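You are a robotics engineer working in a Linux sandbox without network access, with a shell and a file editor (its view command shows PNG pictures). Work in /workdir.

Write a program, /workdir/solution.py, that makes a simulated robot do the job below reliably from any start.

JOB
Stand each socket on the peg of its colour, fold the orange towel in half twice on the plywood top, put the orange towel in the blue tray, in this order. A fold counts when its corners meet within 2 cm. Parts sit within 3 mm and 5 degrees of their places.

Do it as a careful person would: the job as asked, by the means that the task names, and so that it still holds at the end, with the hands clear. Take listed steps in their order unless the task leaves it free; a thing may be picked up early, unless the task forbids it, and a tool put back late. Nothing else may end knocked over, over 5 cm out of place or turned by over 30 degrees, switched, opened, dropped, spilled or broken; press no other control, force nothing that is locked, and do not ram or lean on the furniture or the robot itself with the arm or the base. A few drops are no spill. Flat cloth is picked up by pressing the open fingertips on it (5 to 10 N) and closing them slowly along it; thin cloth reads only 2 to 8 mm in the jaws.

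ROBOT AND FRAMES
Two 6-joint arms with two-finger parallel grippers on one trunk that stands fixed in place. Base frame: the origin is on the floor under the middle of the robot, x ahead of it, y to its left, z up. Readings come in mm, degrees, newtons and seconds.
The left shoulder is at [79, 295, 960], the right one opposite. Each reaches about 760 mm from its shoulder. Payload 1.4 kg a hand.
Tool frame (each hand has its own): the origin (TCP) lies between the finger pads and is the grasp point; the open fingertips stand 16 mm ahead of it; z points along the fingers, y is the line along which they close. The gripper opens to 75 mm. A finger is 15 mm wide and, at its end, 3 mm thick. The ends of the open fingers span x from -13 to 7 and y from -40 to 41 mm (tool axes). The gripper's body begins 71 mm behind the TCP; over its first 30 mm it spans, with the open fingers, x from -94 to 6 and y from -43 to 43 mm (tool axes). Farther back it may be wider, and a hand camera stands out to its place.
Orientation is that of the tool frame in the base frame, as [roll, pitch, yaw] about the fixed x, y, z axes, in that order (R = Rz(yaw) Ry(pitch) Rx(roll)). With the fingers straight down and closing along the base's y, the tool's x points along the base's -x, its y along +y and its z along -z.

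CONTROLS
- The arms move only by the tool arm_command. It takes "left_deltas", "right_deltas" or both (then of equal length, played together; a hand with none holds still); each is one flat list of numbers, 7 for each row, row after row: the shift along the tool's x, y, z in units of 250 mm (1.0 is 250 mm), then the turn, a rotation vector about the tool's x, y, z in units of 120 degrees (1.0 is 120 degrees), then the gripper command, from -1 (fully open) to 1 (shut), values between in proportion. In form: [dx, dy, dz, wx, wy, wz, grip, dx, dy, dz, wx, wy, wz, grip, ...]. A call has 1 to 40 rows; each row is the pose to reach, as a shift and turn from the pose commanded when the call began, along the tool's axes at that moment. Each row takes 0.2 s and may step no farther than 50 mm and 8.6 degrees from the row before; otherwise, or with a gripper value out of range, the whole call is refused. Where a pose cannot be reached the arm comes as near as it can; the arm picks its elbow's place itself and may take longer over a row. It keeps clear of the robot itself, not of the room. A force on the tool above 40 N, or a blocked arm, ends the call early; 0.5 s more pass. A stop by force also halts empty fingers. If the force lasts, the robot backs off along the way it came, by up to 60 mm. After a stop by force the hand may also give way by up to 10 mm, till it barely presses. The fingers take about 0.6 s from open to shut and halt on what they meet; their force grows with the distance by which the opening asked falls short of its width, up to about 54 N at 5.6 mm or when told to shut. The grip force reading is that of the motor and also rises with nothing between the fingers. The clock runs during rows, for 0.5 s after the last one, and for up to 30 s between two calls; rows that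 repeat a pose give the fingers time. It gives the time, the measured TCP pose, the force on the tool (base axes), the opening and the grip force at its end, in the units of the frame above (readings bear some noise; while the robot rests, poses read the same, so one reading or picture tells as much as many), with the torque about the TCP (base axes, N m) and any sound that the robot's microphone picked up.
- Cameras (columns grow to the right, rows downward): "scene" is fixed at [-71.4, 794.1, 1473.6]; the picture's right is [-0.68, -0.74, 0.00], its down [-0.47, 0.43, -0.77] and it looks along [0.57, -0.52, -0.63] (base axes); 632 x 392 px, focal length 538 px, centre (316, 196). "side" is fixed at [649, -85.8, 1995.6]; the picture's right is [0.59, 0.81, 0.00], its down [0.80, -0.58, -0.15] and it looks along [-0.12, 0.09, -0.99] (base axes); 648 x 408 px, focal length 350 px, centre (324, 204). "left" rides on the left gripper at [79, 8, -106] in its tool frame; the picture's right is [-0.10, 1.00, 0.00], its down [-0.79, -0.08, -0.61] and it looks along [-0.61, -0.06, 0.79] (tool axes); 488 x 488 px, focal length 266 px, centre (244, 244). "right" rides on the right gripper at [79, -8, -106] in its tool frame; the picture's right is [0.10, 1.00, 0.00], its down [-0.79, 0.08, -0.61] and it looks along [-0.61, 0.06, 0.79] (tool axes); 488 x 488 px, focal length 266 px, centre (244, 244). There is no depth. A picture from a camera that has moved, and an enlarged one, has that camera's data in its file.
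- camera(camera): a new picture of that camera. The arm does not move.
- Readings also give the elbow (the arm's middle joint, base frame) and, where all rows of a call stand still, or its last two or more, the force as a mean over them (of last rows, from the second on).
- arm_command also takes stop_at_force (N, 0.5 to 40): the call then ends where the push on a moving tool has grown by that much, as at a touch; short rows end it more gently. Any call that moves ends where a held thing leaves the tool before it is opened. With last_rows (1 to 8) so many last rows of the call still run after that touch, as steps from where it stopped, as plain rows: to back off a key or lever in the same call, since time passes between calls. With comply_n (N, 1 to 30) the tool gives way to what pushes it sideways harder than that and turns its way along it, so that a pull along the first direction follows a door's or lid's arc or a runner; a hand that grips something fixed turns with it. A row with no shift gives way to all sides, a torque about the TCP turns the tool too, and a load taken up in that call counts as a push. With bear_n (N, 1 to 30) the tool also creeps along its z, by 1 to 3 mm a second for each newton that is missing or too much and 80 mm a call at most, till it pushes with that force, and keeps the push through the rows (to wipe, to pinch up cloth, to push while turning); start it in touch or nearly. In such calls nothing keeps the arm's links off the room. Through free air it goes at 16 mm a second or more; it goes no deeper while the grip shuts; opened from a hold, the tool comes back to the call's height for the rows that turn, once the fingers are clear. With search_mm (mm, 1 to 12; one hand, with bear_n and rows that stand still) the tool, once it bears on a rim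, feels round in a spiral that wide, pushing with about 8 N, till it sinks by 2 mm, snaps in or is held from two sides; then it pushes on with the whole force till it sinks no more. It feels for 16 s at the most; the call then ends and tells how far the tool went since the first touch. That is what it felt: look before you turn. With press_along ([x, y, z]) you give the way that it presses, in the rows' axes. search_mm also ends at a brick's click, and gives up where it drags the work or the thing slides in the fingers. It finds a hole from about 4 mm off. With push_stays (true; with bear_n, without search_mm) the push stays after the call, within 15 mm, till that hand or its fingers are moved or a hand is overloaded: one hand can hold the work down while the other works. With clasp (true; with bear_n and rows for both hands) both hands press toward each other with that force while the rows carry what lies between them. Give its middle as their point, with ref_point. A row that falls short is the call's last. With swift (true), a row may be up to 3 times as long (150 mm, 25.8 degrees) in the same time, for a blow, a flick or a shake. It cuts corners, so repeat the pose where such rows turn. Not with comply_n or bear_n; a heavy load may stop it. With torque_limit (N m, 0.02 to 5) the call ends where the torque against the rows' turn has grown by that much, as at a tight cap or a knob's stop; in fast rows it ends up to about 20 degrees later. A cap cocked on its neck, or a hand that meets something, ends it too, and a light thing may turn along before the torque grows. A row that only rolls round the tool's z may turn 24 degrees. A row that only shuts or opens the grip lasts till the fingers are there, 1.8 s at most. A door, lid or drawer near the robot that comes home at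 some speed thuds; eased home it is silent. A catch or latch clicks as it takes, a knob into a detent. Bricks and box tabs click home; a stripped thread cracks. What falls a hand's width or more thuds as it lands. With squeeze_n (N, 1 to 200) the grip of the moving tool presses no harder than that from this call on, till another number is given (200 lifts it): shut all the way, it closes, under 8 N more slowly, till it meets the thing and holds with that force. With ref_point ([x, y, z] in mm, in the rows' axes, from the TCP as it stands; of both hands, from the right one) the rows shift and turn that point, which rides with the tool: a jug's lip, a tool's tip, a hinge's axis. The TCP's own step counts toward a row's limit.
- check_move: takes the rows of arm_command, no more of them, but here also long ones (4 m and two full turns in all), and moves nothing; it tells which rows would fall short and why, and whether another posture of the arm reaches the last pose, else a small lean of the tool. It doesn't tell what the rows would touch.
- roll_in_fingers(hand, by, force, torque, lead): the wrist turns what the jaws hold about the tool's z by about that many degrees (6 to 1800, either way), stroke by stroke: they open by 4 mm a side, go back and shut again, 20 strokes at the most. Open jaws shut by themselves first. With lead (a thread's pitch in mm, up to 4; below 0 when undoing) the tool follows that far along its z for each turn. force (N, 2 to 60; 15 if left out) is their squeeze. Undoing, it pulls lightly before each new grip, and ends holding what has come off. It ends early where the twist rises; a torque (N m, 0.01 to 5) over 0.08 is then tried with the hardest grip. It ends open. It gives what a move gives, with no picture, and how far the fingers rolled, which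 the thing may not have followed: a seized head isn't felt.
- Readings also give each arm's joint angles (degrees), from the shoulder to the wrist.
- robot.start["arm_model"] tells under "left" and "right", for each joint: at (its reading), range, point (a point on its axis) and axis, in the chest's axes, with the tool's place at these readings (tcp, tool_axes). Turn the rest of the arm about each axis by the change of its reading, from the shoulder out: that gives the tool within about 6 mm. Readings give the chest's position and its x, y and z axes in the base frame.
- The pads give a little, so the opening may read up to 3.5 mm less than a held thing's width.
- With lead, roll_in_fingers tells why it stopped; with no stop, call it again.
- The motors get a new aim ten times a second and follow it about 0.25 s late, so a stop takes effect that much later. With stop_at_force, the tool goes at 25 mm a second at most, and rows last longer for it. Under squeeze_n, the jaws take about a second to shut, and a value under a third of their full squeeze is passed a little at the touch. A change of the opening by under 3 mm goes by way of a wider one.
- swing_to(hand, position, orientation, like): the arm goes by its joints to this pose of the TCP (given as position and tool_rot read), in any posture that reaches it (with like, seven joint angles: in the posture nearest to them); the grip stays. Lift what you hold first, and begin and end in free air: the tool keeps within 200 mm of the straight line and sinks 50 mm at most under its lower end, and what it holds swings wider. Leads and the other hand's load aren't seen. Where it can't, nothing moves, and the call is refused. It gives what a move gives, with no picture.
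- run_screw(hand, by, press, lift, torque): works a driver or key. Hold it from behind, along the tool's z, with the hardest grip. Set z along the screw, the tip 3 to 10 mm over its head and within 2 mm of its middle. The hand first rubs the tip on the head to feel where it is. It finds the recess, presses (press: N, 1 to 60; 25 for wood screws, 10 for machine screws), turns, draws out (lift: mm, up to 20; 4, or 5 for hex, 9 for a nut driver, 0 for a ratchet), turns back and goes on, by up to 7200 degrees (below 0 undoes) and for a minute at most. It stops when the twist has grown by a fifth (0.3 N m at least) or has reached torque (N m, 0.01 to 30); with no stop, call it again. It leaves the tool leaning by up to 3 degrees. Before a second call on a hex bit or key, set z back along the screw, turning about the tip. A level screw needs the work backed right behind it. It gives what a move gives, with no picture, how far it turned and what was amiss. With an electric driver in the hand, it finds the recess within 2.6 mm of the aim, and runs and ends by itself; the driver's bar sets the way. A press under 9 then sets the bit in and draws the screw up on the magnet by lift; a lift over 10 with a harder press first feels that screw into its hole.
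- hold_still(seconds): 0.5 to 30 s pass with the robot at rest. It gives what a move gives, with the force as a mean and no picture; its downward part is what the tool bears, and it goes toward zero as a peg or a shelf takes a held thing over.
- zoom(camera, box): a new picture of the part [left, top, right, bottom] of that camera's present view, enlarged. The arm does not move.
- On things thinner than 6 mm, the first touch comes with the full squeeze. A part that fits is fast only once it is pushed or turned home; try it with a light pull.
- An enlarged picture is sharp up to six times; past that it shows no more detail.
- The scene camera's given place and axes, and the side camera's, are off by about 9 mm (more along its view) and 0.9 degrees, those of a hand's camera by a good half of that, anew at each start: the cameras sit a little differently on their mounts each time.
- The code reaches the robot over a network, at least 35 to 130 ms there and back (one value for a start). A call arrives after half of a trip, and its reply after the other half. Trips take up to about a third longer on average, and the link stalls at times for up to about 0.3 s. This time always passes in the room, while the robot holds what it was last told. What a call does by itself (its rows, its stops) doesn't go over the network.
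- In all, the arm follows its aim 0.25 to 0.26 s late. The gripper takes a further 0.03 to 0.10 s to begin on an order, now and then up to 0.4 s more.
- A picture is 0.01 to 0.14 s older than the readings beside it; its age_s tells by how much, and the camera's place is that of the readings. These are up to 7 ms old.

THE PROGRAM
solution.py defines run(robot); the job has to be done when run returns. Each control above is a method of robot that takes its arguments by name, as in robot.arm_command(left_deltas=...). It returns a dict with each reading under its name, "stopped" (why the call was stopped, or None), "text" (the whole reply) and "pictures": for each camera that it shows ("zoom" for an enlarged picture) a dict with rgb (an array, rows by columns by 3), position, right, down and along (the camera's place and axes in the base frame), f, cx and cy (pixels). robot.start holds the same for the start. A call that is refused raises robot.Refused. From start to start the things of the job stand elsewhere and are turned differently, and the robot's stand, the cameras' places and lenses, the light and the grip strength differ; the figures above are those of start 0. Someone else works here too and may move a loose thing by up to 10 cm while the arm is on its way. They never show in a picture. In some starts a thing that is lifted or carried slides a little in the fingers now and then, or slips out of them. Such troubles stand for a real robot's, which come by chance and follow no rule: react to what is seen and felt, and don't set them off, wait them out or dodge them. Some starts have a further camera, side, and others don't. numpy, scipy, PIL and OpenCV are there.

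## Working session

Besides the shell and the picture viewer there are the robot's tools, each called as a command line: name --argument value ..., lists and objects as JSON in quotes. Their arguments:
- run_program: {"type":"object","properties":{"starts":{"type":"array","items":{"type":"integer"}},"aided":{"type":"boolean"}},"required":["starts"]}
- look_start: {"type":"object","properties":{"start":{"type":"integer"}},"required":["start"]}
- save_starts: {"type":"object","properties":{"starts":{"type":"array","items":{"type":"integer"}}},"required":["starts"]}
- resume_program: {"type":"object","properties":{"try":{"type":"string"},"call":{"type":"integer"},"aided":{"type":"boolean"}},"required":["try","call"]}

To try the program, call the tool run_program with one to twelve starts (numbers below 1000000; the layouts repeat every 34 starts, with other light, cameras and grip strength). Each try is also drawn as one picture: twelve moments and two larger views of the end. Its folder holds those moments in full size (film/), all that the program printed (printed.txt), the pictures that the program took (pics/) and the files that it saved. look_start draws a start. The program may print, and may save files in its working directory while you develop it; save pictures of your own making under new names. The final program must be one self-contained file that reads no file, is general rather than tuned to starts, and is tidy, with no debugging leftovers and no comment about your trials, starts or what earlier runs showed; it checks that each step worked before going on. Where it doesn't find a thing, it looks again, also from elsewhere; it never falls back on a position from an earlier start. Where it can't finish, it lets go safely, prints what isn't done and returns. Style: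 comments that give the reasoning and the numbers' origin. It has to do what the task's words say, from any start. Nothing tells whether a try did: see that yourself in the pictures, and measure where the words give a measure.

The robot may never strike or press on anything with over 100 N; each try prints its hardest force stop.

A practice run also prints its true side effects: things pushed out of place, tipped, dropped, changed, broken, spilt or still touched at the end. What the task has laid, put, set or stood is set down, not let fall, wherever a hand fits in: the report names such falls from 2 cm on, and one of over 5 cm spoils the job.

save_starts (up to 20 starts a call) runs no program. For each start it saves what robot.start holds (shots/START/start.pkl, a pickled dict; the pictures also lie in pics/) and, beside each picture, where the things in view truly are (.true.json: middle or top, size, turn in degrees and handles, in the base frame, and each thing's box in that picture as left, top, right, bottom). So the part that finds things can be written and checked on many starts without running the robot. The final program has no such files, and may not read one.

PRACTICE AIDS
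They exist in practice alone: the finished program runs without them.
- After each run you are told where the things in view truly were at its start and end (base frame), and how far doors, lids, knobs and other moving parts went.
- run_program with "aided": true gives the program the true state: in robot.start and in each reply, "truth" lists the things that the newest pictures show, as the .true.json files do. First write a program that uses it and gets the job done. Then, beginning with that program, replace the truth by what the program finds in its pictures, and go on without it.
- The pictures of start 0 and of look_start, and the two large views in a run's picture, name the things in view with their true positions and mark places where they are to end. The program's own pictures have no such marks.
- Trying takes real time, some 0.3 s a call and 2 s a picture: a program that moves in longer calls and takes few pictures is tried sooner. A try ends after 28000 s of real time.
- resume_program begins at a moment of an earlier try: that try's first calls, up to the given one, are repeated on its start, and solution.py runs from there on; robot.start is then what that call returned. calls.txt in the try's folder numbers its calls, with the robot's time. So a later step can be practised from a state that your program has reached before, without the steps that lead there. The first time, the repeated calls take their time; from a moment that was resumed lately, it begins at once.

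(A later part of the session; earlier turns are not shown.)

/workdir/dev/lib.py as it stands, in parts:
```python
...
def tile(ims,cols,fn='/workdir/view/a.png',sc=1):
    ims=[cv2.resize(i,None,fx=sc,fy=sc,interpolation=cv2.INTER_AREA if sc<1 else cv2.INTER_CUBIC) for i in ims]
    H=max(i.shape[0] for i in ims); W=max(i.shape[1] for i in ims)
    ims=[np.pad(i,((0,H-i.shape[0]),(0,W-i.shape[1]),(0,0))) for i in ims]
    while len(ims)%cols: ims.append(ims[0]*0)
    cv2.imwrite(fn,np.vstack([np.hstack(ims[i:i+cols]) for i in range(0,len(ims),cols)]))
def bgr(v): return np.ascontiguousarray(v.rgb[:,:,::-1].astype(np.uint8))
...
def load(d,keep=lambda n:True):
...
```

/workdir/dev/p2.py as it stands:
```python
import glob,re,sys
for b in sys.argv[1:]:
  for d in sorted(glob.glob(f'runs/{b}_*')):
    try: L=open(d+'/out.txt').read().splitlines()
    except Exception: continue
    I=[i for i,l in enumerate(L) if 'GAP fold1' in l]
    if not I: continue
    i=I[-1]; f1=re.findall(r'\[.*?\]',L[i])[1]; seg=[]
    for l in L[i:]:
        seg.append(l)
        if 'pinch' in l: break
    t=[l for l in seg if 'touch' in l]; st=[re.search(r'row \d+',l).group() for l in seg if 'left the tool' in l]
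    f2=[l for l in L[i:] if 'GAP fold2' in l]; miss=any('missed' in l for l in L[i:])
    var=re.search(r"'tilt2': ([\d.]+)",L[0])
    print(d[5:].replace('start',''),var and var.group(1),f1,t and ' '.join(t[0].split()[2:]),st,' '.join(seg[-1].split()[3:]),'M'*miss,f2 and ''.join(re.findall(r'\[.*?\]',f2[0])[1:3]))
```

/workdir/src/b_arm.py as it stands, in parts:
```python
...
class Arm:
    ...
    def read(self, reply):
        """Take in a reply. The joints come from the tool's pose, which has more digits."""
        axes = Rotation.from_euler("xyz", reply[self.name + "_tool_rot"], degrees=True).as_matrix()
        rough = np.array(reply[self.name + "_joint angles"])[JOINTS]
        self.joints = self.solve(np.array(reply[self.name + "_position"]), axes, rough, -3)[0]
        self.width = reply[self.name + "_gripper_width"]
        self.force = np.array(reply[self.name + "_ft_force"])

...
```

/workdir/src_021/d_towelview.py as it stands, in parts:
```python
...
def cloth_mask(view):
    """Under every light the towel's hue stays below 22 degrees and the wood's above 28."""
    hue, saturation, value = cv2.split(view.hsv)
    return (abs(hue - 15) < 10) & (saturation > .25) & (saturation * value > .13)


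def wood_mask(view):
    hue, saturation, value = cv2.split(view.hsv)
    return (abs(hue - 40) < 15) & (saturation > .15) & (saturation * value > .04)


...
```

run_program --starts '[160,161,162,163,164,165,166,167,168,169,185,192]' --aided true

```text
start 160: the program ran to its end; ended at 408 s after 257 calls; force stops 0; side effects: none; picture: runs/022_start160/film.png
truly, at the start (base frame, mm): orange banded socket middle [402.0, 138.0, 754.0], turned 116.0 degrees; purple banded socket middle [471.0, 224.0, 754.0], turned 153.0 degrees; yellow banded socket middle [448.0, 375.0, 754.0], turned 123.0 degrees; green banded socket middle [477.0, 164.0, 754.0], turned 11.0 degrees; blue banded socket middle [358.0, 266.0, 754.0], turned 155.0 degrees; red banded socket middle [433.0, 313.0, 754.0], turned 51.0 degrees; white banded socket middle [447.0, 466.0, 754.0], turned 58.0 degrees; orange towel middle [530.0, -85.0, 736.0], its own corners [[350.0, 79.0, 736.0], [395.0, -288.0, 736.0], [710.0, -250.0, 736.0], [664.0, 117.0, 736.0]], 99% lying open; plywood top top [580.0, -70.0, 735.0], turned -90.0 degrees; blue tray top [513.0, -465.0, 739.0], turned -76.0 degrees; socket set leaflet middle [719.0, 338.0, 868.0], turned -90.0 degrees
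truly, at the end (base frame, mm): orange banded socket middle [553.0, 379.0, 766.0], turned 151.0 degrees; purple banded socket middle [553.0, 344.0, 766.0], turned 169.0 degrees; yellow banded socket middle [554.0, 309.0, 766.0], turned 112.0 degrees; green banded socket middle [554.0, 273.0, 766.0], turned 26.0 degrees; blue banded socket middle [554.0, 234.0, 766.0], turned 155.0 degrees; red banded socket middle [554.0, 195.0, 766.0], turned 40.0 degrees; white banded socket middle [555.0, 152.0, 766.0], turned 19.0 degrees; orange towel middle [508.0, -469.0, 743.0], its own corners [[554.0, -363.0, 741.0], [557.0, -360.0, 742.0], [554.0, -361.0, 744.0], [558.0, -366.0, 740.0]], 26% lying open; plywood top top [580.0, -70.0, 735.0], turned -90.0 degrees; blue tray top [513.0, -465.0, 739.0], turned -76.0 degrees; blue tray middle [513.0, -465.0, 750.0], turned -76.0 degrees

start 161: the program ran to its end; ended at 392 s after 259 calls; force stops 0; side effects: none; picture: runs/022_start161/film.png
truly, at the start (base frame, mm): orange banded socket middle [402.0, 518.0, 754.0], turned 111.0 degrees; purple banded socket middle [375.0, 378.0, 754.0], turned 75.0 degrees; yellow banded socket middle [303.0, 423.0, 754.0], turned 161.0 degrees; green banded socket middle [298.0, 259.0, 754.0], turned -71.0 degrees; blue banded socket middle [247.0, 471.0, 754.0], turned 93.0 degrees; red banded socket middle [350.0, 286.0, 754.0], turned -24.0 degrees; white banded socket middle [356.0, 444.0, 754.0], turned 65.0 degrees; orange towel middle [430.0, 15.0, 736.0], its own corners [[250.0, 179.0, 736.0], [295.0, -188.0, 736.0], [610.0, -150.0, 736.0], [564.0, 217.0, 736.0]], 99% lying open; plywood top top [480.0, 30.0, 735.0], turned -90.0 degrees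; blue tray top [503.0, -333.0, 739.0], turned -96.0 degrees; socket set leaflet middle [634.0, 435.0, 868.0], turned -90.0 degrees
truly, at the end (base frame, mm): orange banded socket middle [453.0, 479.0, 766.0], turned 103.0 degrees; purple banded socket middle [455.0, 444.0, 766.0], turned 84.0 degrees; yellow banded socket middle [454.0, 408.0, 766.0], turned 150.0 degrees; green banded socket middle [454.0, 372.0, 766.0], turned -56.0 degrees; blue banded socket middle [454.0, 334.0, 766.0], turned 41.0 degrees; red banded socket middle [454.0, 295.0, 766.0], turned -16.0 degrees; white banded socket middle [454.0, 252.0, 766.0], turned 32.0 degrees; orange towel middle [496.0, -346.0, 743.0], its own corners [[583.0, -268.0, 741.0], [585.0, -267.0, 743.0], [583.0, -268.0, 745.0], [584.0, -270.0, 740.0]], 26% lying open; plywood top top [480.0, 30.0, 735.0], turned -90.0 degrees; blue tray top [503.0, -333.0, 739.0], turned -96.0 degrees; blue tray middle [503.0, -333.0, 750.0], turned -96.0 degrees; socket set leaflet middle [634.0, 435.0, 868.0], turned -90.0 degrees

start 162: the program ran to its end; ended at 381 s after 256 calls; force stops 0; side effects: none; picture: runs/022_start162/film.png
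truly, at the start (base frame, mm): orange banded socket middle [466.0, 400.0, 754.0], turned 17.0 degrees; purple banded socket middle [465.0, 341.0, 754.0], turned -66.0 degrees; yellow banded socket middle [484.0, 136.0, 754.0], turned 27.0 degrees; green banded socket middle [464.0, 262.0, 754.0], turned -100.0 degrees; blue banded socket middle [394.0, 346.0, 754.0], turned -134.0 degrees; red banded socket middle [369.0, 239.0, 754.0], turned -68.0 degrees; white banded socket middle [419.0, 163.0, 754.0], turned 169.0 degrees; orange towel middle [530.0, -85.0, 736.0], its own corners [[350.0, 79.0, 736.0], [395.0, -288.0, 736.0], [710.0, -250.0, 736.0], [664.0, 118.0, 736.0]], 99% lying open; plywood top top [580.0, -70.0, 735.0], turned -90.0 degrees; blue tray top [597.0, -482.0, 739.0], turned -100.0 degrees
truly, at the end (base frame, mm): orange banded socket middle [554.0, 379.0, 766.0], turned 12.0 degrees; purple banded socket middle [553.0, 345.0, 766.0], turned -66.0 degrees; yellow banded socket middle [554.0, 309.0, 766.0], turned 49.0 degrees; green banded socket middle [553.0, 273.0, 766.0], turned -97.0 degrees; blue banded socket middle [554.0, 234.0, 766.0], turned -149.0 degrees; red banded socket middle [554.0, 195.0, 766.0], turned -65.0 degrees; white banded socket middle [554.0, 152.0, 766.0], turned 173.0 degrees; orange towel middle [588.0, -489.0, 743.0], its own corners [[684.0, -425.0, 741.0], [686.0, -421.0, 743.0], [685.0, -422.0, 745.0], [685.0, -428.0, 740.0]], 26% lying open; plywood top top [580.0, -70.0, 735.0], turned -90.0 degrees; blue tray top [597.0, -482.0, 739.0], turned -100.0 degrees; blue tray middle [597.0, -482.0, 750.0], turned -100.0 degrees; socket set leaflet middle [693.0, 339.0, 868.0], turned -91.0 degrees

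start 163: the program ran to its end; ended at 424 s after 269 calls; force stops 0; side effects: none; picture: runs/022_start163/film.png
truly, at the start (base frame, mm): orange banded socket middle [468.0, 282.0, 754.0], turned 112.0 degrees; purple banded socket middle [522.0, 275.0, 754.0], turned -173.0 degrees; yellow banded socket middle [429.0, 336.0, 754.0], turned -18.0 degrees; green banded socket middle [490.0, 374.0, 754.0], turned -42.0 degrees; blue banded socket middle [450.0, 111.0, 754.0], turned -122.0 degrees; red banded socket middle [495.0, 224.0, 754.0], turned -171.0 degrees; white banded socket middle [462.0, 170.0, 754.0], turned 84.0 degrees; orange towel middle [580.0, -85.0, 736.0], its own corners [[400.0, 79.0, 736.0], [445.0, -288.0, 736.0], [760.0, -250.0, 736.0], [714.0, 117.0, 736.0]], 99% lying open; plywood top top [630.0, -70.0, 735.0], turned -90.0 degrees; blue tray top [556.0, -473.0, 739.0], turned -73.0 degrees
truly, at the end (base frame, mm): orange banded socket middle [604.0, 380.0, 766.0], turned 122.0 degrees; purple banded socket middle [605.0, 344.0, 766.0], turned -166.0 degrees; yellow banded socket middle [604.0, 308.0, 766.0], turned -23.0 degrees; green banded socket middle [604.0, 272.0, 766.0], turned -50.0 degrees; blue banded socket middle [605.0, 234.0, 766.0], turned -111.0 degrees; red banded socket middle [604.0, 195.0, 766.0], turned -170.0 degrees; white banded socket middle [604.0, 152.0, 766.0], turned 87.0 degrees; orange towel middle [547.0, -470.0, 743.0], its own corners [[599.0, -365.0, 741.0], [598.0, -363.0, 743.0], [596.0, -364.0, 745.0], [602.0, -368.0, 740.0]], 26% lying open; plywood top top [630.0, -70.0, 735.0], turned -90.0 degrees; blue tray top [556.0, -473.0, 739.0], turned -73.0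 degrees; blue tray middle [556.0, -473.0, 750.0], turned -73.0 degrees

start 164: the program ran to its end; ended at 393 s after 271 calls; force stops 0; side effects: none; picture: runs/022_start164/film.png
truly, at the start (base frame, mm): orange banded socket middle [432.0, 196.0, 754.0], turned -112.0 degrees; purple banded socket middle [391.0, 138.0, 754.0], turned -68.0 degrees; yellow banded socket middle [402.0, 242.0, 754.0], turned 148.0 degrees; green banded socket middle [479.0, 303.0, 754.0], turned 87.0 degrees; blue banded socket middle [423.0, 310.0, 754.0], turned -104.0 degrees; red banded socket middle [444.0, 125.0, 754.0], turned -11.0 degrees; white banded socket middle [368.0, 352.0, 754.0], turned -45.0 degrees; orange towel middle [530.0, -135.0, 736.0], its own corners [[350.0, 29.0, 736.0], [395.0, -338.0, 736.0], [710.0, -300.0, 736.0], [664.0, 68.0, 736.0]], 99% lying open; plywood top top [580.0, -120.0, 735.0], turned -90.0 degrees; blue tray top [536.0, -493.0, 739.0], turned -83.0 degrees
truly, at the end (base frame, mm): orange banded socket middle [554.0, 329.0, 766.0], turned -94.0 degrees; purple banded socket middle [554.0, 294.0, 766.0], turned -41.0 degrees; yellow banded socket middle [553.0, 259.0, 766.0], turned 153.0 degrees; green banded socket middle [553.0, 222.0, 766.0], turned 78.0 degrees; blue banded socket middle [555.0, 185.0, 766.0], turned -117.0 degrees; red banded socket middle [554.0, 145.0, 766.0], turned -44.0 degrees; white banded socket middle [554.0, 102.0, 766.0], turned -94.0 degrees; orange towel middle [529.0, -488.0, 743.0], its own corners [[594.0, -392.0, 741.0], [598.0, -390.0, 742.0], [598.0, -392.0, 746.0], [596.0, -394.0, 740.0]], 26% lying open; plywood top top [580.0, -120.0, 735.0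], turned -90.0 degrees; blue tray top [536.0, -493.0, 739.0], turned -83.0 degrees; blue tray middle [536.0, -493.0, 750.0], turned -83.0 degrees

start 165: the program ran to its end; ended at 813 s after 587 calls; force stops 0; side effects: none; picture: runs/022_start165/film.png
truly, at the start (base frame, mm): orange banded socket middle [321.0, 479.0, 754.0], turned -12.0 degrees; purple banded socket middle [266.0, 457.0, 754.0], turned 174.0 degrees; yellow banded socket middle [284.0, 237.0, 754.0], turned -36.0 degrees; green banded socket middle [417.0, 496.0, 754.0], turned 84.0 degrees; blue banded socket middle [259.0, 366.0, 754.0], turned -110.0 degrees; red banded socket middle [343.0, 184.0, 754.0], turned 171.0 degrees; white banded socket middle [278.0, 180.0, 754.0], turned -150.0 degrees; orange towel middle [430.0, -35.0, 736.0], its own corners [[250.0, 129.0, 736.0], [295.0, -238.0, 736.0], [610.0, -200.0, 736.0], [564.0, 167.0, 736.0]], 99% lying open; plywood top top [480.0, -20.0, 735.0], turned -90.0 degrees; blue tray top [504.0, -396.0, 739.0], turned -87.0 degrees; socket set leaflet middle [614.0, 394.0, 868.0], turned -91.0 degrees
truly, at the end (base frame, mm): orange banded socket middle [454.0, 428.0, 766.0], turned 87.0 degrees; purple banded socket middle [454.0, 394.0, 766.0], turned 129.0 degrees; yellow banded socket middle [453.0, 359.0, 766.0], turned -13.0 degrees; green banded socket middle [280.0, 461.0, 747.0], turned 60.0 degrees; blue banded socket middle [454.0, 284.0, 766.0], turned -129.0 degrees; red banded socket middle [454.0, 245.0, 766.0], turned -176.0 degrees; white banded socket middle [454.0, 202.0, 766.0], turned -134.0 degrees; orange towel middle [430.0, -35.0, 736.0], its own corners [[250.0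, 129.0, 736.0], [295.0, -238.0, 736.0], [610.0, -200.0, 736.0], [564.0, 167.0, 736.0]], 99% lying open; plywood top top [480.0, -20.0, 735.0], turned -90.0 degrees; blue tray top [504.0, -396.0, 739.0], turned -87.0 degrees; blue tray middle [504.0, -396.0, 750.0], turned -87.0 degrees; socket set leaflet middle [614.0, 394.0, 868.0], turned -91.0 degrees

start 166: the program ran to its end; ended at 404 s after 262 calls; force stops 0; side effects: none; picture: runs/022_start166/film.png
truly, at the start (base frame, mm): orange banded socket middle [518.0, 356.0, 754.0], turned 124.0 degrees; purple banded socket middle [478.0, 170.0, 754.0], turned -9.0 degrees; yellow banded socket middle [392.0, 391.0, 754.0], turned 153.0 degrees; green banded socket middle [468.0, 113.0, 754.0], turned 100.0 degrees; blue banded socket middle [544.0, 290.0, 754.0], turned -159.0 degrees; red banded socket middle [513.0, 500.0, 754.0], turned -94.0 degrees; white banded socket middle [475.0, 297.0, 754.0], turned -9.0 degrees; orange towel middle [580.0, -85.0, 736.0], its own corners [[400.0, 79.0, 736.0], [445.0, -288.0, 736.0], [760.0, -250.0, 736.0], [714.0, 117.0, 736.0]], 99% lying open; plywood top top [630.0, -70.0, 735.0], turned -90.0 degrees; blue tray top [672.0, -467.0, 739.0], turned -77.0 degrees
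truly, at the end (base frame, mm): orange banded socket middle [603.0, 379.0, 766.0], turned 125.0 degrees; purple banded socket middle [604.0, 344.0, 766.0], turned 9.0 degrees; yellow banded socket middle [603.0, 309.0, 766.0], turned 138.0 degrees; green banded socket middle [604.0, 272.0, 766.0], turned 122.0 degrees; blue banded socket middle [604.0, 235.0, 766.0], turned -160.0 degrees; red banded socket middle [604.0, 195.0, 766.0], turned -118.0 degrees; white banded socket middle [604.0, 152.0, 766.0], turned -24.0 degrees; orange towel middle [648.0, -462.0, 743.0], its own corners [[722.0, -371.0, 742.0], [717.0, -367.0, 743.0], [714.0, -369.0, 747.0], [725.0, -375.0, 740.0]], 26% lying open; plywood top top [630.0, -70.0, 735.0], turned -90.0 degrees; blue tray top [672.0, -467.0, 739.0], turned -77.0 degrees

start 167: the program ran to its end; ended at 405 s after 265 calls; force stops 0; side effects: none; picture: runs/022_start167/film.png
truly, at the start (base frame, mm): orange banded socket middle [445.0, 84.0, 754.0], turned -158.0 degrees; purple banded socket middle [404.0, 274.0, 754.0], turned -34.0 degrees; yellow banded socket middle [453.0, 198.0, 754.0], turned -175.0 degrees; green banded socket middle [453.0, 311.0, 754.0], turned 16.0 degrees; blue banded socket middle [352.0, 329.0, 754.0], turned -91.0 degrees; red banded socket middle [459.0, 262.0, 754.0], turned 76.0 degrees; white banded socket middle [375.0, 172.0, 754.0], turned 19.0 degrees; orange towel middle [530.0, -135.0, 736.0], its own corners [[350.0, 29.0, 736.0], [394.0, -338.0, 736.0], [710.0, -300.0, 736.0], [664.0, 67.0, 736.0]], 99% lying open; plywood top top [580.0, -120.0, 735.0], turned -90.0 degrees; blue tray top [500.0, -510.0, 739.0], turned -79.0 degrees
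truly, at the end (base frame, mm): orange banded socket middle [554.0, 330.0, 766.0], turned -126.0 degrees; purple banded socket middle [554.0, 295.0, 766.0], turned -30.0 degrees; yellow banded socket middle [553.0, 259.0, 766.0], turned -165.0 degrees; green banded socket middle [554.0, 223.0, 766.0], turned -13.0 degrees; blue banded socket middle [555.0, 184.0, 766.0], turned -109.0 degrees; red banded socket middle [555.0, 145.0, 766.0], turned 69.0 degrees; white banded socket middle [554.0, 102.0, 766.0], turned 19.0 degrees; orange towel middle [508.0, -514.0, 743.0], its own corners [[566.0, -412.0, 742.0], [571.0, -413.0, 743.0], [570.0, -415.0, 745.0], [566.0, -415.0, 740.0]], 26% lying open; plywood top top [580.0, -120.0, 735.0], turned -90.0 degrees; blue tray top [500.0, -510.0, 739.0], turned -79.0 degrees; blue tray middle [500.0, -510.0, 750.0], turned -79.0 degrees

start 168: the program ran to its end; ended at 404 s after 265 calls; force stops 0; side effects: none; picture: runs/022_start168/film.png
truly, at the start (base frame, mm): orange banded socket middle [349.0, 224.0, 754.0], turned 126.0 degrees; purple banded socket middle [421.0, 323.0, 754.0], turned -10.0 degrees; yellow banded socket middle [499.0, 488.0, 754.0], turned -129.0 degrees; green banded socket middle [334.0, 471.0, 754.0], turned 85.0 degrees; blue banded socket middle [437.0, 208.0, 754.0], turned -47.0 degrees; red banded socket middle [374.0, 378.0, 754.0], turned 50.0 degrees; white banded socket middle [373.0, 285.0, 754.0], turned -17.0 degrees; orange towel middle [480.0, -35.0, 736.0], its own corners [[300.0, 129.0, 736.0], [345.0, -238.0, 736.0], [660.0, -200.0, 736.0], [614.0, 167.0, 736.0]], 99% lying open; plywood top top [530.0, -20.0, 735.0], turned -90.0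 degrees; blue tray top [577.0, -395.0, 739.0], turned -79.0 degrees; socket set leaflet middle [684.0, 385.0, 868.0], turned -90.0 degrees
truly, at the end (base frame, mm): orange banded socket middle [504.0, 430.0, 766.0], turned 157.0 degrees; purple banded socket middle [505.0, 395.0, 766.0], turned -1.0 degrees; yellow banded socket middle [504.0, 359.0, 766.0], turned -144.0 degrees; green banded socket middle [503.0, 322.0, 766.0], turned 56.0 degrees; blue banded socket middle [505.0, 284.0, 766.0], turned -34.0 degrees; red banded socket middle [504.0, 245.0, 766.0], turned 30.0 degrees; white banded socket middle [504.0, 202.0, 766.0], turned -27.0 degrees; orange towel middle [566.0, -386.0, 743.0], its own corners [[636.0, -295.0, 741.0], [638.0, -291.0, 742.0], [636.0, -291.0, 746.0], [640.0, -297.0, 740.0]], 26% lying open; plywood top top [530.0, -20.0, 735.0], turned -90.0 degrees; blue tray top [577.0, -395.0, 739.0], turned -79.0 degrees; blue tray middle [577.0, -395.0, 750.0], turned -79.0 degrees; socket set leaflet middle [684.0, 385.0, 868.0], turned -90.0 degrees

start 169: the program ran to its end; ended at 435 s after 260 calls; force stops 0; side effects: none; picture: runs/022_start169/film.png
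truly, at the start (base frame, mm): orange banded socket middle [352.0, 437.0, 754.0], turned -166.0 degrees; purple banded socket middle [416.0, 259.0, 754.0], turned -177.0 degrees; yellow banded socket middle [390.0, 311.0, 754.0], turned 178.0 degrees; green banded socket middle [456.0, 426.0, 754.0], turned 55.0 degrees; blue banded socket middle [364.0, 218.0, 754.0], turned -103.0 degrees; red banded socket middle [541.0, 609.0, 754.0], turned 51.0 degrees; white banded socket middle [372.0, 371.0, 754.0], turned 24.0 degrees; orange towel middle [530.0, 15.0, 736.0], its own corners [[350.0, 179.0, 736.0], [395.0, -188.0, 736.0], [710.0, -150.0, 736.0], [664.0, 217.0, 736.0]], 99% lying open; plywood top top [580.0, 30.0, 735.0], turned -90.0 degrees; blue tray top [506.0, -380.0, 739.0], turned -88.0 degrees
truly, at the end (base frame, mm): orange banded socket middle [553.0, 479.0, 766.0], turned -171.0 degrees; purple banded socket middle [554.0, 444.0, 766.0], turned -155.0 degrees; yellow banded socket middle [554.0, 409.0, 766.0], turned -170.0 degrees; green banded socket middle [554.0, 372.0, 766.0], turned 45.0 degrees; blue banded socket middle [554.0, 334.0, 766.0], turned -83.0 degrees; red banded socket middle [554.0, 295.0, 766.0], turned 23.0 degrees; white banded socket middle [554.0, 252.0, 766.0], turned 5.0 degrees; orange towel middle [495.0, -381.0, 743.0], its own corners [[561.0, -291.0, 741.0], [570.0, -287.0, 742.0], [569.0, -288.0, 744.0], [566.0, -292.0, 740.0]], 26% lying open; plywood top top [580.0, 30.0, 735.0], turned -90.0 degrees; blue tray top [506.0, -380.0, 739.0], turned -88.0 degrees; blue tray middle [506.0, -380.0, 750.0], turned -88.0 degrees

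start 185: the program ran to its end; ended at 417 s after 278 calls; force stops 0; side effects: none; picture: runs/022_start185/film.png
truly, at the start (base frame, mm): orange banded socket middle [375.0, 99.0, 754.0], turned 15.0 degrees; purple banded socket middle [406.0, 336.0, 754.0], turned 24.0 degrees; yellow banded socket middle [376.0, 149.0, 754.0], turned -79.0 degrees; green banded socket middle [432.0, 279.0, 754.0], turned 164.0 degrees; blue banded socket middle [473.0, 156.0, 754.0], turned -162.0 degrees; red banded socket middle [391.0, 218.0, 754.0], turned 33.0 degrees; white banded socket middle [440.0, 475.0, 754.0], turned -9.0 degrees; orange towel middle [530.0, -85.0, 736.0], its own corners [[350.0, 79.0, 736.0], [395.0, -288.0, 736.0], [710.0, -250.0, 736.0], [664.0, 117.0, 736.0]], 99% lying open; plywood top top [580.0, -70.0, 735.0], turned -90.0 degrees; blue tray top [484.0, -467.0, 739.0], turned -91.0 degrees; socket set leaflet middle [734.0, 335.0, 868.0], turned -90.0 degrees
truly, at the end (base frame, mm): orange banded socket middle [554.0, 379.0, 766.0], turned 56.0 degrees; purple banded socket middle [554.0, 344.0, 766.0], turned 23.0 degrees; yellow banded socket middle [553.0, 309.0, 766.0], turned -52.0 degrees; green banded socket middle [554.0, 272.0, 766.0], turned 166.0 degrees; blue banded socket middle [554.0, 234.0, 766.0], turned -150.0 degrees; red banded socket middle [554.0, 195.0, 766.0], turned 36.0 degrees; white banded socket middle [554.0, 153.0, 766.0], turned -53.0 degrees; orange towel middle [475.0, -474.0, 743.0], its own corners [[548.0, -383.0, 741.0], [547.0, -380.0, 743.0], [546.0, -382.0, 745.0], [549.0, -385.0, 740.0]], 26% lying open; plywood top top [580.0, -70.0, 735.0], turned -90.0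 degrees; blue tray top [484.0, -467.0, 739.0], turned -91.0 degrees; blue tray middle [484.0, -467.0, 750.0], turned -91.0 degrees

start 192: the program ran to its end; ended at 334 s after 227 calls; force stops 0; side effects: none; picture: runs/022_start192/film.png
truly, at the start (base frame, mm): orange banded socket middle [360.0, 418.0, 754.0], turned -12.0 degrees; purple banded socket middle [283.0, 426.0, 754.0], turned -123.0 degrees; yellow banded socket middle [320.0, 167.0, 754.0], turned -56.0 degrees; green banded socket middle [367.0, 337.0, 754.0], turned 7.0 degrees; blue banded socket middle [351.0, 284.0, 754.0], turned -12.0 degrees; red banded socket middle [380.0, 140.0, 754.0], turned 143.0 degrees; white banded socket middle [397.0, 505.0, 754.0], turned -53.0 degrees; orange towel middle [480.0, -85.0, 736.0], its own corners [[300.0, 79.0, 736.0], [345.0, -288.0, 736.0], [660.0, -250.0, 736.0], [614.0, 118.0, 736.0]], 99% lying open; plywood top top [530.0, -70.0, 735.0], turned -90.0 degrees; blue tray top [445.0, -459.0, 739.0], turned -101.0 degrees; socket set leaflet middle [665.0, 337.0, 868.0], turned -92.0 degrees
truly, at the end (base frame, mm): orange banded socket middle [503.0, 379.0, 766.0], turned -34.0 degrees; purple banded socket middle [504.0, 344.0, 766.0], turned -167.0 degrees; yellow banded socket middle [503.0, 309.0, 766.0], turned -30.0 degrees; green banded socket middle [504.0, 273.0, 766.0], turned -4.0 degrees; blue banded socket middle [504.0, 235.0, 766.0], turned -14.0 degrees; red banded socket middle [504.0, 195.0, 766.0], turned 165.0 degrees; white banded socket middle [504.0, 152.0, 766.0], turned -103.0 degrees; orange towel middle [463.0, -80.0, 736.0], its own corners [[272.0, 74.0, 736.0],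 [342.0, -293.0, 736.0], [655.0, -234.0, 736.0], [581.0, 129.0, 736.0]], 100% lying open; plywood top top [530.0, -70.0, 735.0], turned -90.0 degrees; blue tray top [445.0, -459.0, 739.0], turned -101.0 degrees; blue tray middle [445.0, -459.0, 750.0], turned -101.0 degrees; socket set leaflet middle [665.0, 337.0, 868.0], turned -92.0 degrees
```

```bash
cd /workdir; python3 dev/p2.py 022 | sed 's/  */ /g'; sed -n '/ cal /,$p' runs/022_start192/out.txt | cut -c1-200; echo; grep -vE "hover|down|  seat" runs/022_start165/out.txt | cut -c1-200
```

```text
022_160 None [2 5 3] [-2.6 0.6 0.5] 3.47 [ 2.5 -0.1 8.1] [] 5.7 [-4.1 2.2 0. ] [-1 4 2][-3 3 6]
022_161 None [2 6 3] [-3.3 -0.1 -2.5] 3.68 [1.5 0.8 7.9] [] 6.5 [-5.3 1.1 -2.9] [0 1 3][ 0 -2 5]
022_162 None [-1 4 3] [-1.9 0.2 1. ] 3.76 [0.5 0.6 9.2] [] 5.0 [-3. 2.4 0.5] [-3 7 2][-1 3 5]
022_163 None [1 4 4] [-2.4 0.1 -2.1] 3.59 [ 1.7 -0.2 9.2] [] 4.7 [-4.3 1.3 -2. ] [-5 7 2][-4 2 5]
022_164 None [0 3 4] [-1.7 -0.6 0.3] 3.81 [0.1 0.8 8.3] [] 4.6 [-2.6 1. -0.1] [1 7 2][3 1 5]
022_166 None [1 3 5] [-1.9 0.6 -0.2] 3.62 [0.4 1. 8.9] [] 4.5 [-4.1 0.9 -1.2] [-9 8 2][-11 6 8]
022_167 None [1 5 5] [-0.6 0.4 0.4] 3.97 [0.5 0.4 9.8] [] 4.6 [-1.9 1.8 -0.1] [ 6 -2 2][ 6 -6 5]
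022_168 None [2 5 4] [0.3 0.5 3. ] 3.58 [-1.1 -0.2 9.9] [] 4.3 [-0.9 1.6 2.8] [-2 10 2][-4 8 7]
022_169 None [0 3 5] [-1.1 0.8 0.5] 3.77 [3.2 1. 9.1] [] 6.2 [-2.7 1.2 0.2] [ 2 13 0][4 7 4]
022_185 None [0 6 3] [-4.1 -1.3 0.8] 3.9 [1.2 1.4 9.2] [] 5.5 [-5.1 1.7 0.6] [-2 2 2][-3 0 6]
165 cal [2, 2, 3, 1, 1, 1, 2] [ 0.  -0.  -0.  -0.5  0.9 -0.2  4.5 -0.8 -0.8  0.3 -0.1 -0.2  0.9] 0.45
169 towel [368. 316. 366. 316.]
174   at [ 0.1 -0.5  1.5]
175   touch [-1.  -0.7  0.5] 0.1 [ 0.3 -1.9  8.4]
176   pinch left 2.3 [4.1 0.5 0.5]
189 towel [365. 317. 374. 312.]
194   at [-1.6  0.2  1.2]
195   touch [-3.  -0.1  0.4] -0.19 [0.4 0.1 7.4]
196   pinch left 2.3 [1.4 1.3 0.4]
209 towel [371. 314. 374. 309.]
214   at [ 0.4 -0.2  1.5]
215   touch [-0.1  0.6  0.7] -0.17 [-0.3  0.1  7.4]
216   pinch left 2.3 [3.5 1.8 0.8]
Stopped: the hands get no hold of the towel. Not done: the first fold, the second fold, the towel in the tray.

0 {}
25 rail [6, 6, 6, 4, 6, 4, 6] [-0.   0.   0.1  1.4 -4.3  1.7 -0.4 -1.2  0.6  0.1  0.2 -0.3  1.9] 0.33
29 survey 1 {} {6: (2, 0.9), 5: (3, 1.0), 2: (2, 1.0), 4: (3, 0.6), 0: (3, 1.0), 3: (3, 0.8)}
35 orange held 20.5 [-3.2  1.4  0.3] 0.98
  [36 row 15 (left hand): the held thing left the tool]
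43 survey 1 {0: 1} {6: (3, 1.0), 5: (2, 1.0), 0: (4, 0.8), 2: (3, 1.0), 4: (4, 1.0), 1: (4, 0.5)}
58 purple held 20.7 [-1.4 -1.1  0.7] 0.85
82 yellow held 21.6 [-3.5  0.4  0.6] 0.91
99 survey 3 {0: 1} {6: (1, 1.0), 5: (2, 1.0), 0: (2, 0.8), 4: (3, 1.0), 3: (3, 1.0)}
105 green held 23.5 [-3.2 -0.7  2. ] 1.0
  [106 row 11 (left hand): the held thing left the tool]
116 survey 3 {0: 1, 3: 1} {6: (2, 1.0), 5: (1, 1.0), 4: (3, 1.0), 0: (5, 0.8), 3: (2, 0.9)}
128 blue held 26.4 [-2.5  1.6  1. ] 0.95
142 red held 29.7 [-0.6 -0.8  0.5] 1.0
164 white held 32.6 [-3.5  1.6  1.1] 0.92
186 check {1, 2, 4, 5, 6}
188 fallen 0 0.96 [387.8 425.6 745.9] [ 0.2 -1.   0. ] [391. 407. 745.]
200   shift (-27, 42) [315.  343.5 735. ] -75
204   fallen held 19.6 [3.5 0.3 5.7] [0.8 0.1 6.6]
  [205 row 6 (left hand): the held thing left the tool]
211 survey 1 {0: 1, 3: 1} {0: (2, 0.8), 3: (8, 0.4)}
213 fallen 0 0.82 [374.1 419.1 745.9] [ 0.3 -1.   0. ] [379. 401. 745.]
224   shift (-27, 42) [315.  343.5 735. ] -75
228   fallen held 20.5 [-1.4 -2.4 -1. ] [-0.9  0.3  2. ]
230   fallen put 20.5 [-1.7  0.1 -0.4] [ 0.  -0.3  1.4]
236 survey 1 {0: 1} {0: (3, 0.9)}
238 fallen 0 0.85 [306.8 367.6 745.9] [ 0.2 -1.   0. ] [312. 348. 745.]
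240   swing 42 [315.  343.5 735. ] -75
244   fallen held 20.2 [-2.5  0.9 -0.9] [-1.6 -0.5  1.6]
246   fallen put 20.2 [-2.  -1.6 -0.1] [-0.3  0.   2.1]
252 survey 1 {3: 1} {0: (1, 1.0), 3: (8, 0.4)}
260 orange held 20.0 [-1.8 -0.4  1.5] 0.98
269 fallen 3 0.93 [444.  515.3 747.2] [ 0.8 -0.6  0. ] [456. 504. 747.]
275   shift (-27, 42) [287.4 464.1 735. ] -30
279   fallen held 23.5 [ 0.5 -0.1  0.1] [-1.  -0.4  3.6]
281   fallen put 23.3 [-0.9 -0.7  2.7] [-0.6  0.   6.2]
287 survey 1 {3: 1} {3: (4, 0.9)}
289 fallen 3 0.87 [265.3 471.4 747.2] [ 0.8 -0.5  0. ] [280. 460. 747.]
292   shift (-27, 42) [287.4 464.1 735. ] -30
296   fallen held 23.5 [-1.5  1.8  0.2] [-0.7 -1.1  2.7]
298   fallen put 23.5 [-0.5 -0.8  0.1] [-1.6 -0.2  2.9]
304 survey 1 {3: 1} {3: (6, 0.9)}
306 fallen 3 0.88 [267.3 473.4 747.2] [ 0.8 -0.5  0. ] [281. 462. 747.]
309   shift (-27, 42) [287.4 464.1 735. ] -30
313   fallen held 23.8 [-0.6 -0.3 -2.1] [-0.7  0.3  3.9]
320 survey 1 {3: 1} {3: (5, 0.9)}
322 fallen 3 0.93 [281.6 474.6 747.2] [ 0.7 -0.7  0. ] [294. 460. 747.]
325   shift (-27, 42) [287.4 464.1 735. ] -30
329   fallen held 23.5 [-0.4  0.4  0.3] [-1.  -1.7  2.5]
331   fallen put 23.5 [1.1 0.3 0.9] [0.7 0.7 0.1]
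337 survey 1 {3: 1} {3: (5, 0.9)}
339 fallen 3 0.87 [266.3 475.4 747.2] [ 0.8 -0.5  0. ] [281. 464. 747.]
342   shift (-27, 42) [287.4 464.1 735. ] -30
346   fallen held 23.8 [-1.   0.1  0.3] [-2.3 -0.6  1. ]
348   fallen put 23.8 [0.2 1.3 1. ] [-0.2 -0.1  1. ]
354 survey 1 {3: 1} {3: (4, 0.9)}
356 fallen 3 0.86 [266.3 476.4 747.2] [ 0.8 -0.5  0. ] [281. 465. 747.]
359   shift (-27, 42) [287.4 464.1 735. ] -30
363   fallen held 23.5 [ 1.5 -1.6 -0.1] [-0.6  0.9  1.7]
365   fallen put 23.5 [ 0.7 -1.7  0.3] [-0.4 -0.4  0.8]
375 check {0, 1, 2, 4, 5, 6}
377 fallen 3 0.88 [265.3 474.4 747.2] [ 0.8 -0.5  0. ] [280. 463. 747.]
380   shift (-27, 42) [287.4 464.1 735. ] -30
384   fallen held 23.8 [-0.6 -0.9 -1.7] [-0.6  0.   2.3]
386   fallen put 23.8 [ 0.7  0.2 -0.2] [ 0.8 -0.6  0.7]
392 survey 1 {3: 1} {3: (5, 0.9)}
394 fallen 3 0.84 [267.3 474.4 747.2] [ 0.8 -0.5  0. ] [282. 464. 747.]
397   shift (-27, 42) [287.4 464.1 735. ] -30
401   fallen held 23.5 [ 0.   0.5 -0. ] [-0.8 -1.7  2.4]
403   fallen put 23.5 [-0.6  0.2 -0.4] [ 0.2 -0.6  2.3]
409 survey 1 {3: 1} {3: (5, 0.9)}
411 fallen 3 0.86 [265.3 476.4 747.2] [ 0.8 -0.5  0. ] [280. 464. 747.]
414   shift (-27, 42) [287.4 464.1 735. ] -30
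418   fallen held 23.5 [-0.  -0.   0.1] [-0.2  0.1  1.5]
420   fallen put 23.5 [0.2 0.5 0.6] [ 0.5 -0.6  0.9]
426 survey 1 {3: 1} {3: (5, 0.9)}
428 fallen 3 0.83 [265.3 476.4 747.2] [ 0.8 -0.5  0. ] [280. 464. 747.]
431   shift (-27, 42) [287.4 464.1 735. ] -30
435   fallen held 23.5 [-1.1 -0.7  0.5] [1.4 1.2 3.8]
437   fallen put 23.5 [-1.6 -0.5  0.9] [1.  0.2 2.5]
443 survey 1 {3: 1} {3: (6, 0.9)}
445 fallen 3 0.86 [266.3 474.4 747.2] [ 0.8 -0.5  0. ] [281. 462. 747.]
448   shift (-27, 42) [287.4 464.1 735. ] -30
452   fallen held 23.8 [-1.8 -1.1 -0.7] [-2.  -0.1  1.4]
454   fallen put 23.8 [-1.7 -1.  -0.1] [-0.3 -0.4  0.8]
460 survey 1 {3: 1} {3: (5, 0.9)}
462 fallen 3 0.87 [264.3 473.4 747.2] [ 0.8 -0.5  0. ] [280. 462. 747.]
465   shift (-27, 42) [287.4 464.1 735. ] -30
469   fallen held 23.8 [-0.4 -0.9 -1.2] [0.1 0.  2.5]
480 check {0, 1, 2, 4, 5, 6}
482 fallen 3 0.92 [290.3 512.4 747.2] [ 0.8 -0.5  0. ] [304. 500. 747.]
485   shift (-27, 42) [287.4 464.1 735. ] -30
489   fallen held 23.5 [0.1 0.4 0.7] [0.4 0.6 1. ]
491   fallen put 23.5 [-0.3 -1.6  1.6] [-0.4  0.9  2.9]
497 survey 1 {3: 1} {3: (4, 0.9)}
499 fallen 3 0.87 [265.3 472.4 747.2] [ 0.8 -0.5  0. ] [280. 461. 747.]
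502   shift (-27, 42) [287.4 464.1 735. ] -30
506   fallen held 23.5 [ 1.1 -1.1  0.5] [-1.4  0.3  2.4]
508   fallen put 23.5 [ 1.2 -0.4  0.4] [-1.6 -0.5  2.5]
514 survey 1 {3: 1} {3: (5, 0.9)}
516 fallen 3 0.87 [266.5 474.6 747.2] [ 0.8 -0.5  0. ] [281. 464. 747.]
519   shift (-27, 42) [287.4 464.1 735. ] -30
523   fallen held 23.5 [-0.3 -0.1 -0.9] [ 1.2 -1.5  3.1]
530 survey 1 {3: 1} {3: (5, 1.0)}
532 fallen 3 0.92 [273.7 468.3 747.2] [ 0.9 -0.4  0. ] [290. 459. 747.]
535   shift (-27, 42) [287.4 464.1 735. ] -30
539   fallen held 23.5 [-0.3  0.4 -0. ] [-0.4 -1.4  3.5]
541   fallen put 23.5 [-0.3 -0.5  0. ] [-1.4  0.2  3.1]
547 survey 1 {3: 1} {3: (5, 0.9)}
549 fallen 3 0.87 [266.3 473.4 747.2] [ 0.8 -0.5  0. ] [281. 462. 747.]
552   shift (-27, 42) [287.4 464.1 735. ] -30
556   fallen held 23.3 [ 0.2 -1.2  0.3] [-0.6  0.4  2.4]
558   fallen put 23.3 [ 0.5 -1.5  0.4] [-0.7  0.8  2.6]
564 survey 1 {3: 1} {3: (5, 0.9)}
566 fallen 3 0.83 [265.3 474.4 747.2] [ 0.8 -0.5  0. ] [280. 463. 747.]
569   shift (-27, 42) [287.4 464.1 735. ] -30
573   fallen held 23.5 [0.4 0.2 0.2] [-0.1  0.3  3.1]
575   fallen put 23.5 [-1.1 -1.5  0.2] [0.2 0.1 3.2]
585 check {0, 1, 2, 4, 5, 6}
Stopped: not on their pegs: green. Not done: the sockets on their pegs, the first fold, the second fold, the towel in the tray.
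```

```bash
cd /workdir && cat > /tmp/q.py <<'E'
exec(open('/workdir/dev/lib.py').read())
st,arms,V=load('022_start192',keep=lambda n:167<=n<=182)
ims=[]
for v in V:
    im=bgr(v); ims.append(im.copy()); c=cloth_mask(v); w=wood_mask(v); im[c]=(0,0,255); im[w]=(0,255,0); ims.append(im)
    print(v.n,v.l['arm'],np.percentile(v.hsv[c],[5,50,95],axis=0).T.round(2).tolist(),np.percentile(v.hsv[w],[5,50,95],axis=0).T.round(2).tolist())
tile(ims,4,sc=.7)
E
python3 /tmp/q.py; python3 - <<'E'
import pickle
C=pickle.load(open('/workdir/runs/022_start165/calls.pkl','rb'))
for n,k,kw,r in C:
    if 289<n<293 or 188<n<201: print(n,r['text'][:300])
E
```

```text
167 right [[16.35, 17.39, 18.0], [0.64, 0.7, 0.72], [0.71, 0.81, 0.86]] [[28.62, 31.67, 33.26], [0.33, 0.4, 0.43], [0.44, 0.7, 0.81]]
169 right [[15.78, 17.22, 18.04], [0.59, 0.69, 0.72], [0.61, 0.78, 0.83]] [[28.84, 31.47, 33.18], [0.35, 0.4, 0.43], [0.39, 0.62, 0.73]]
171 left [[11.42, 16.92, 20.15], [0.35, 0.59, 0.71], [0.28, 0.68, 0.77]] [[34.03, 36.65, 39.98], [0.26, 0.31, 0.35], [0.27, 0.53, 0.74]]
177 right [[12.26, 15.95, 17.96], [0.42, 0.6, 0.71], [0.48, 0.79, 0.89]] [[28.63, 30.82, 32.91], [0.34, 0.38, 0.42], [0.29, 0.56, 0.68]]
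179 right [[12.78, 16.11, 17.71], [0.45, 0.61, 0.7], [0.55, 0.83, 0.88]] [[28.46, 30.81, 32.99], [0.29, 0.38, 0.42], [0.31, 0.56, 0.71]]
181 right [[12.77, 16.14, 17.73], [0.45, 0.61, 0.7], [0.57, 0.87, 0.92]] [[28.5, 30.79, 32.98], [0.28, 0.38, 0.42], [0.33, 0.59, 0.75]]
189 every row is in reach
190 every row is in reach
191 every row is in reach
192 every row is in reach
193 every row is in reach
194 every row is in reach
195 every row is in reach
196 every row is in reach
197 every row is in reach
198 every row is in reach
199 every row is in reach
200 every row is in reach
290 every row is in reach
291 every row is in reach
292 every row is in reach
```

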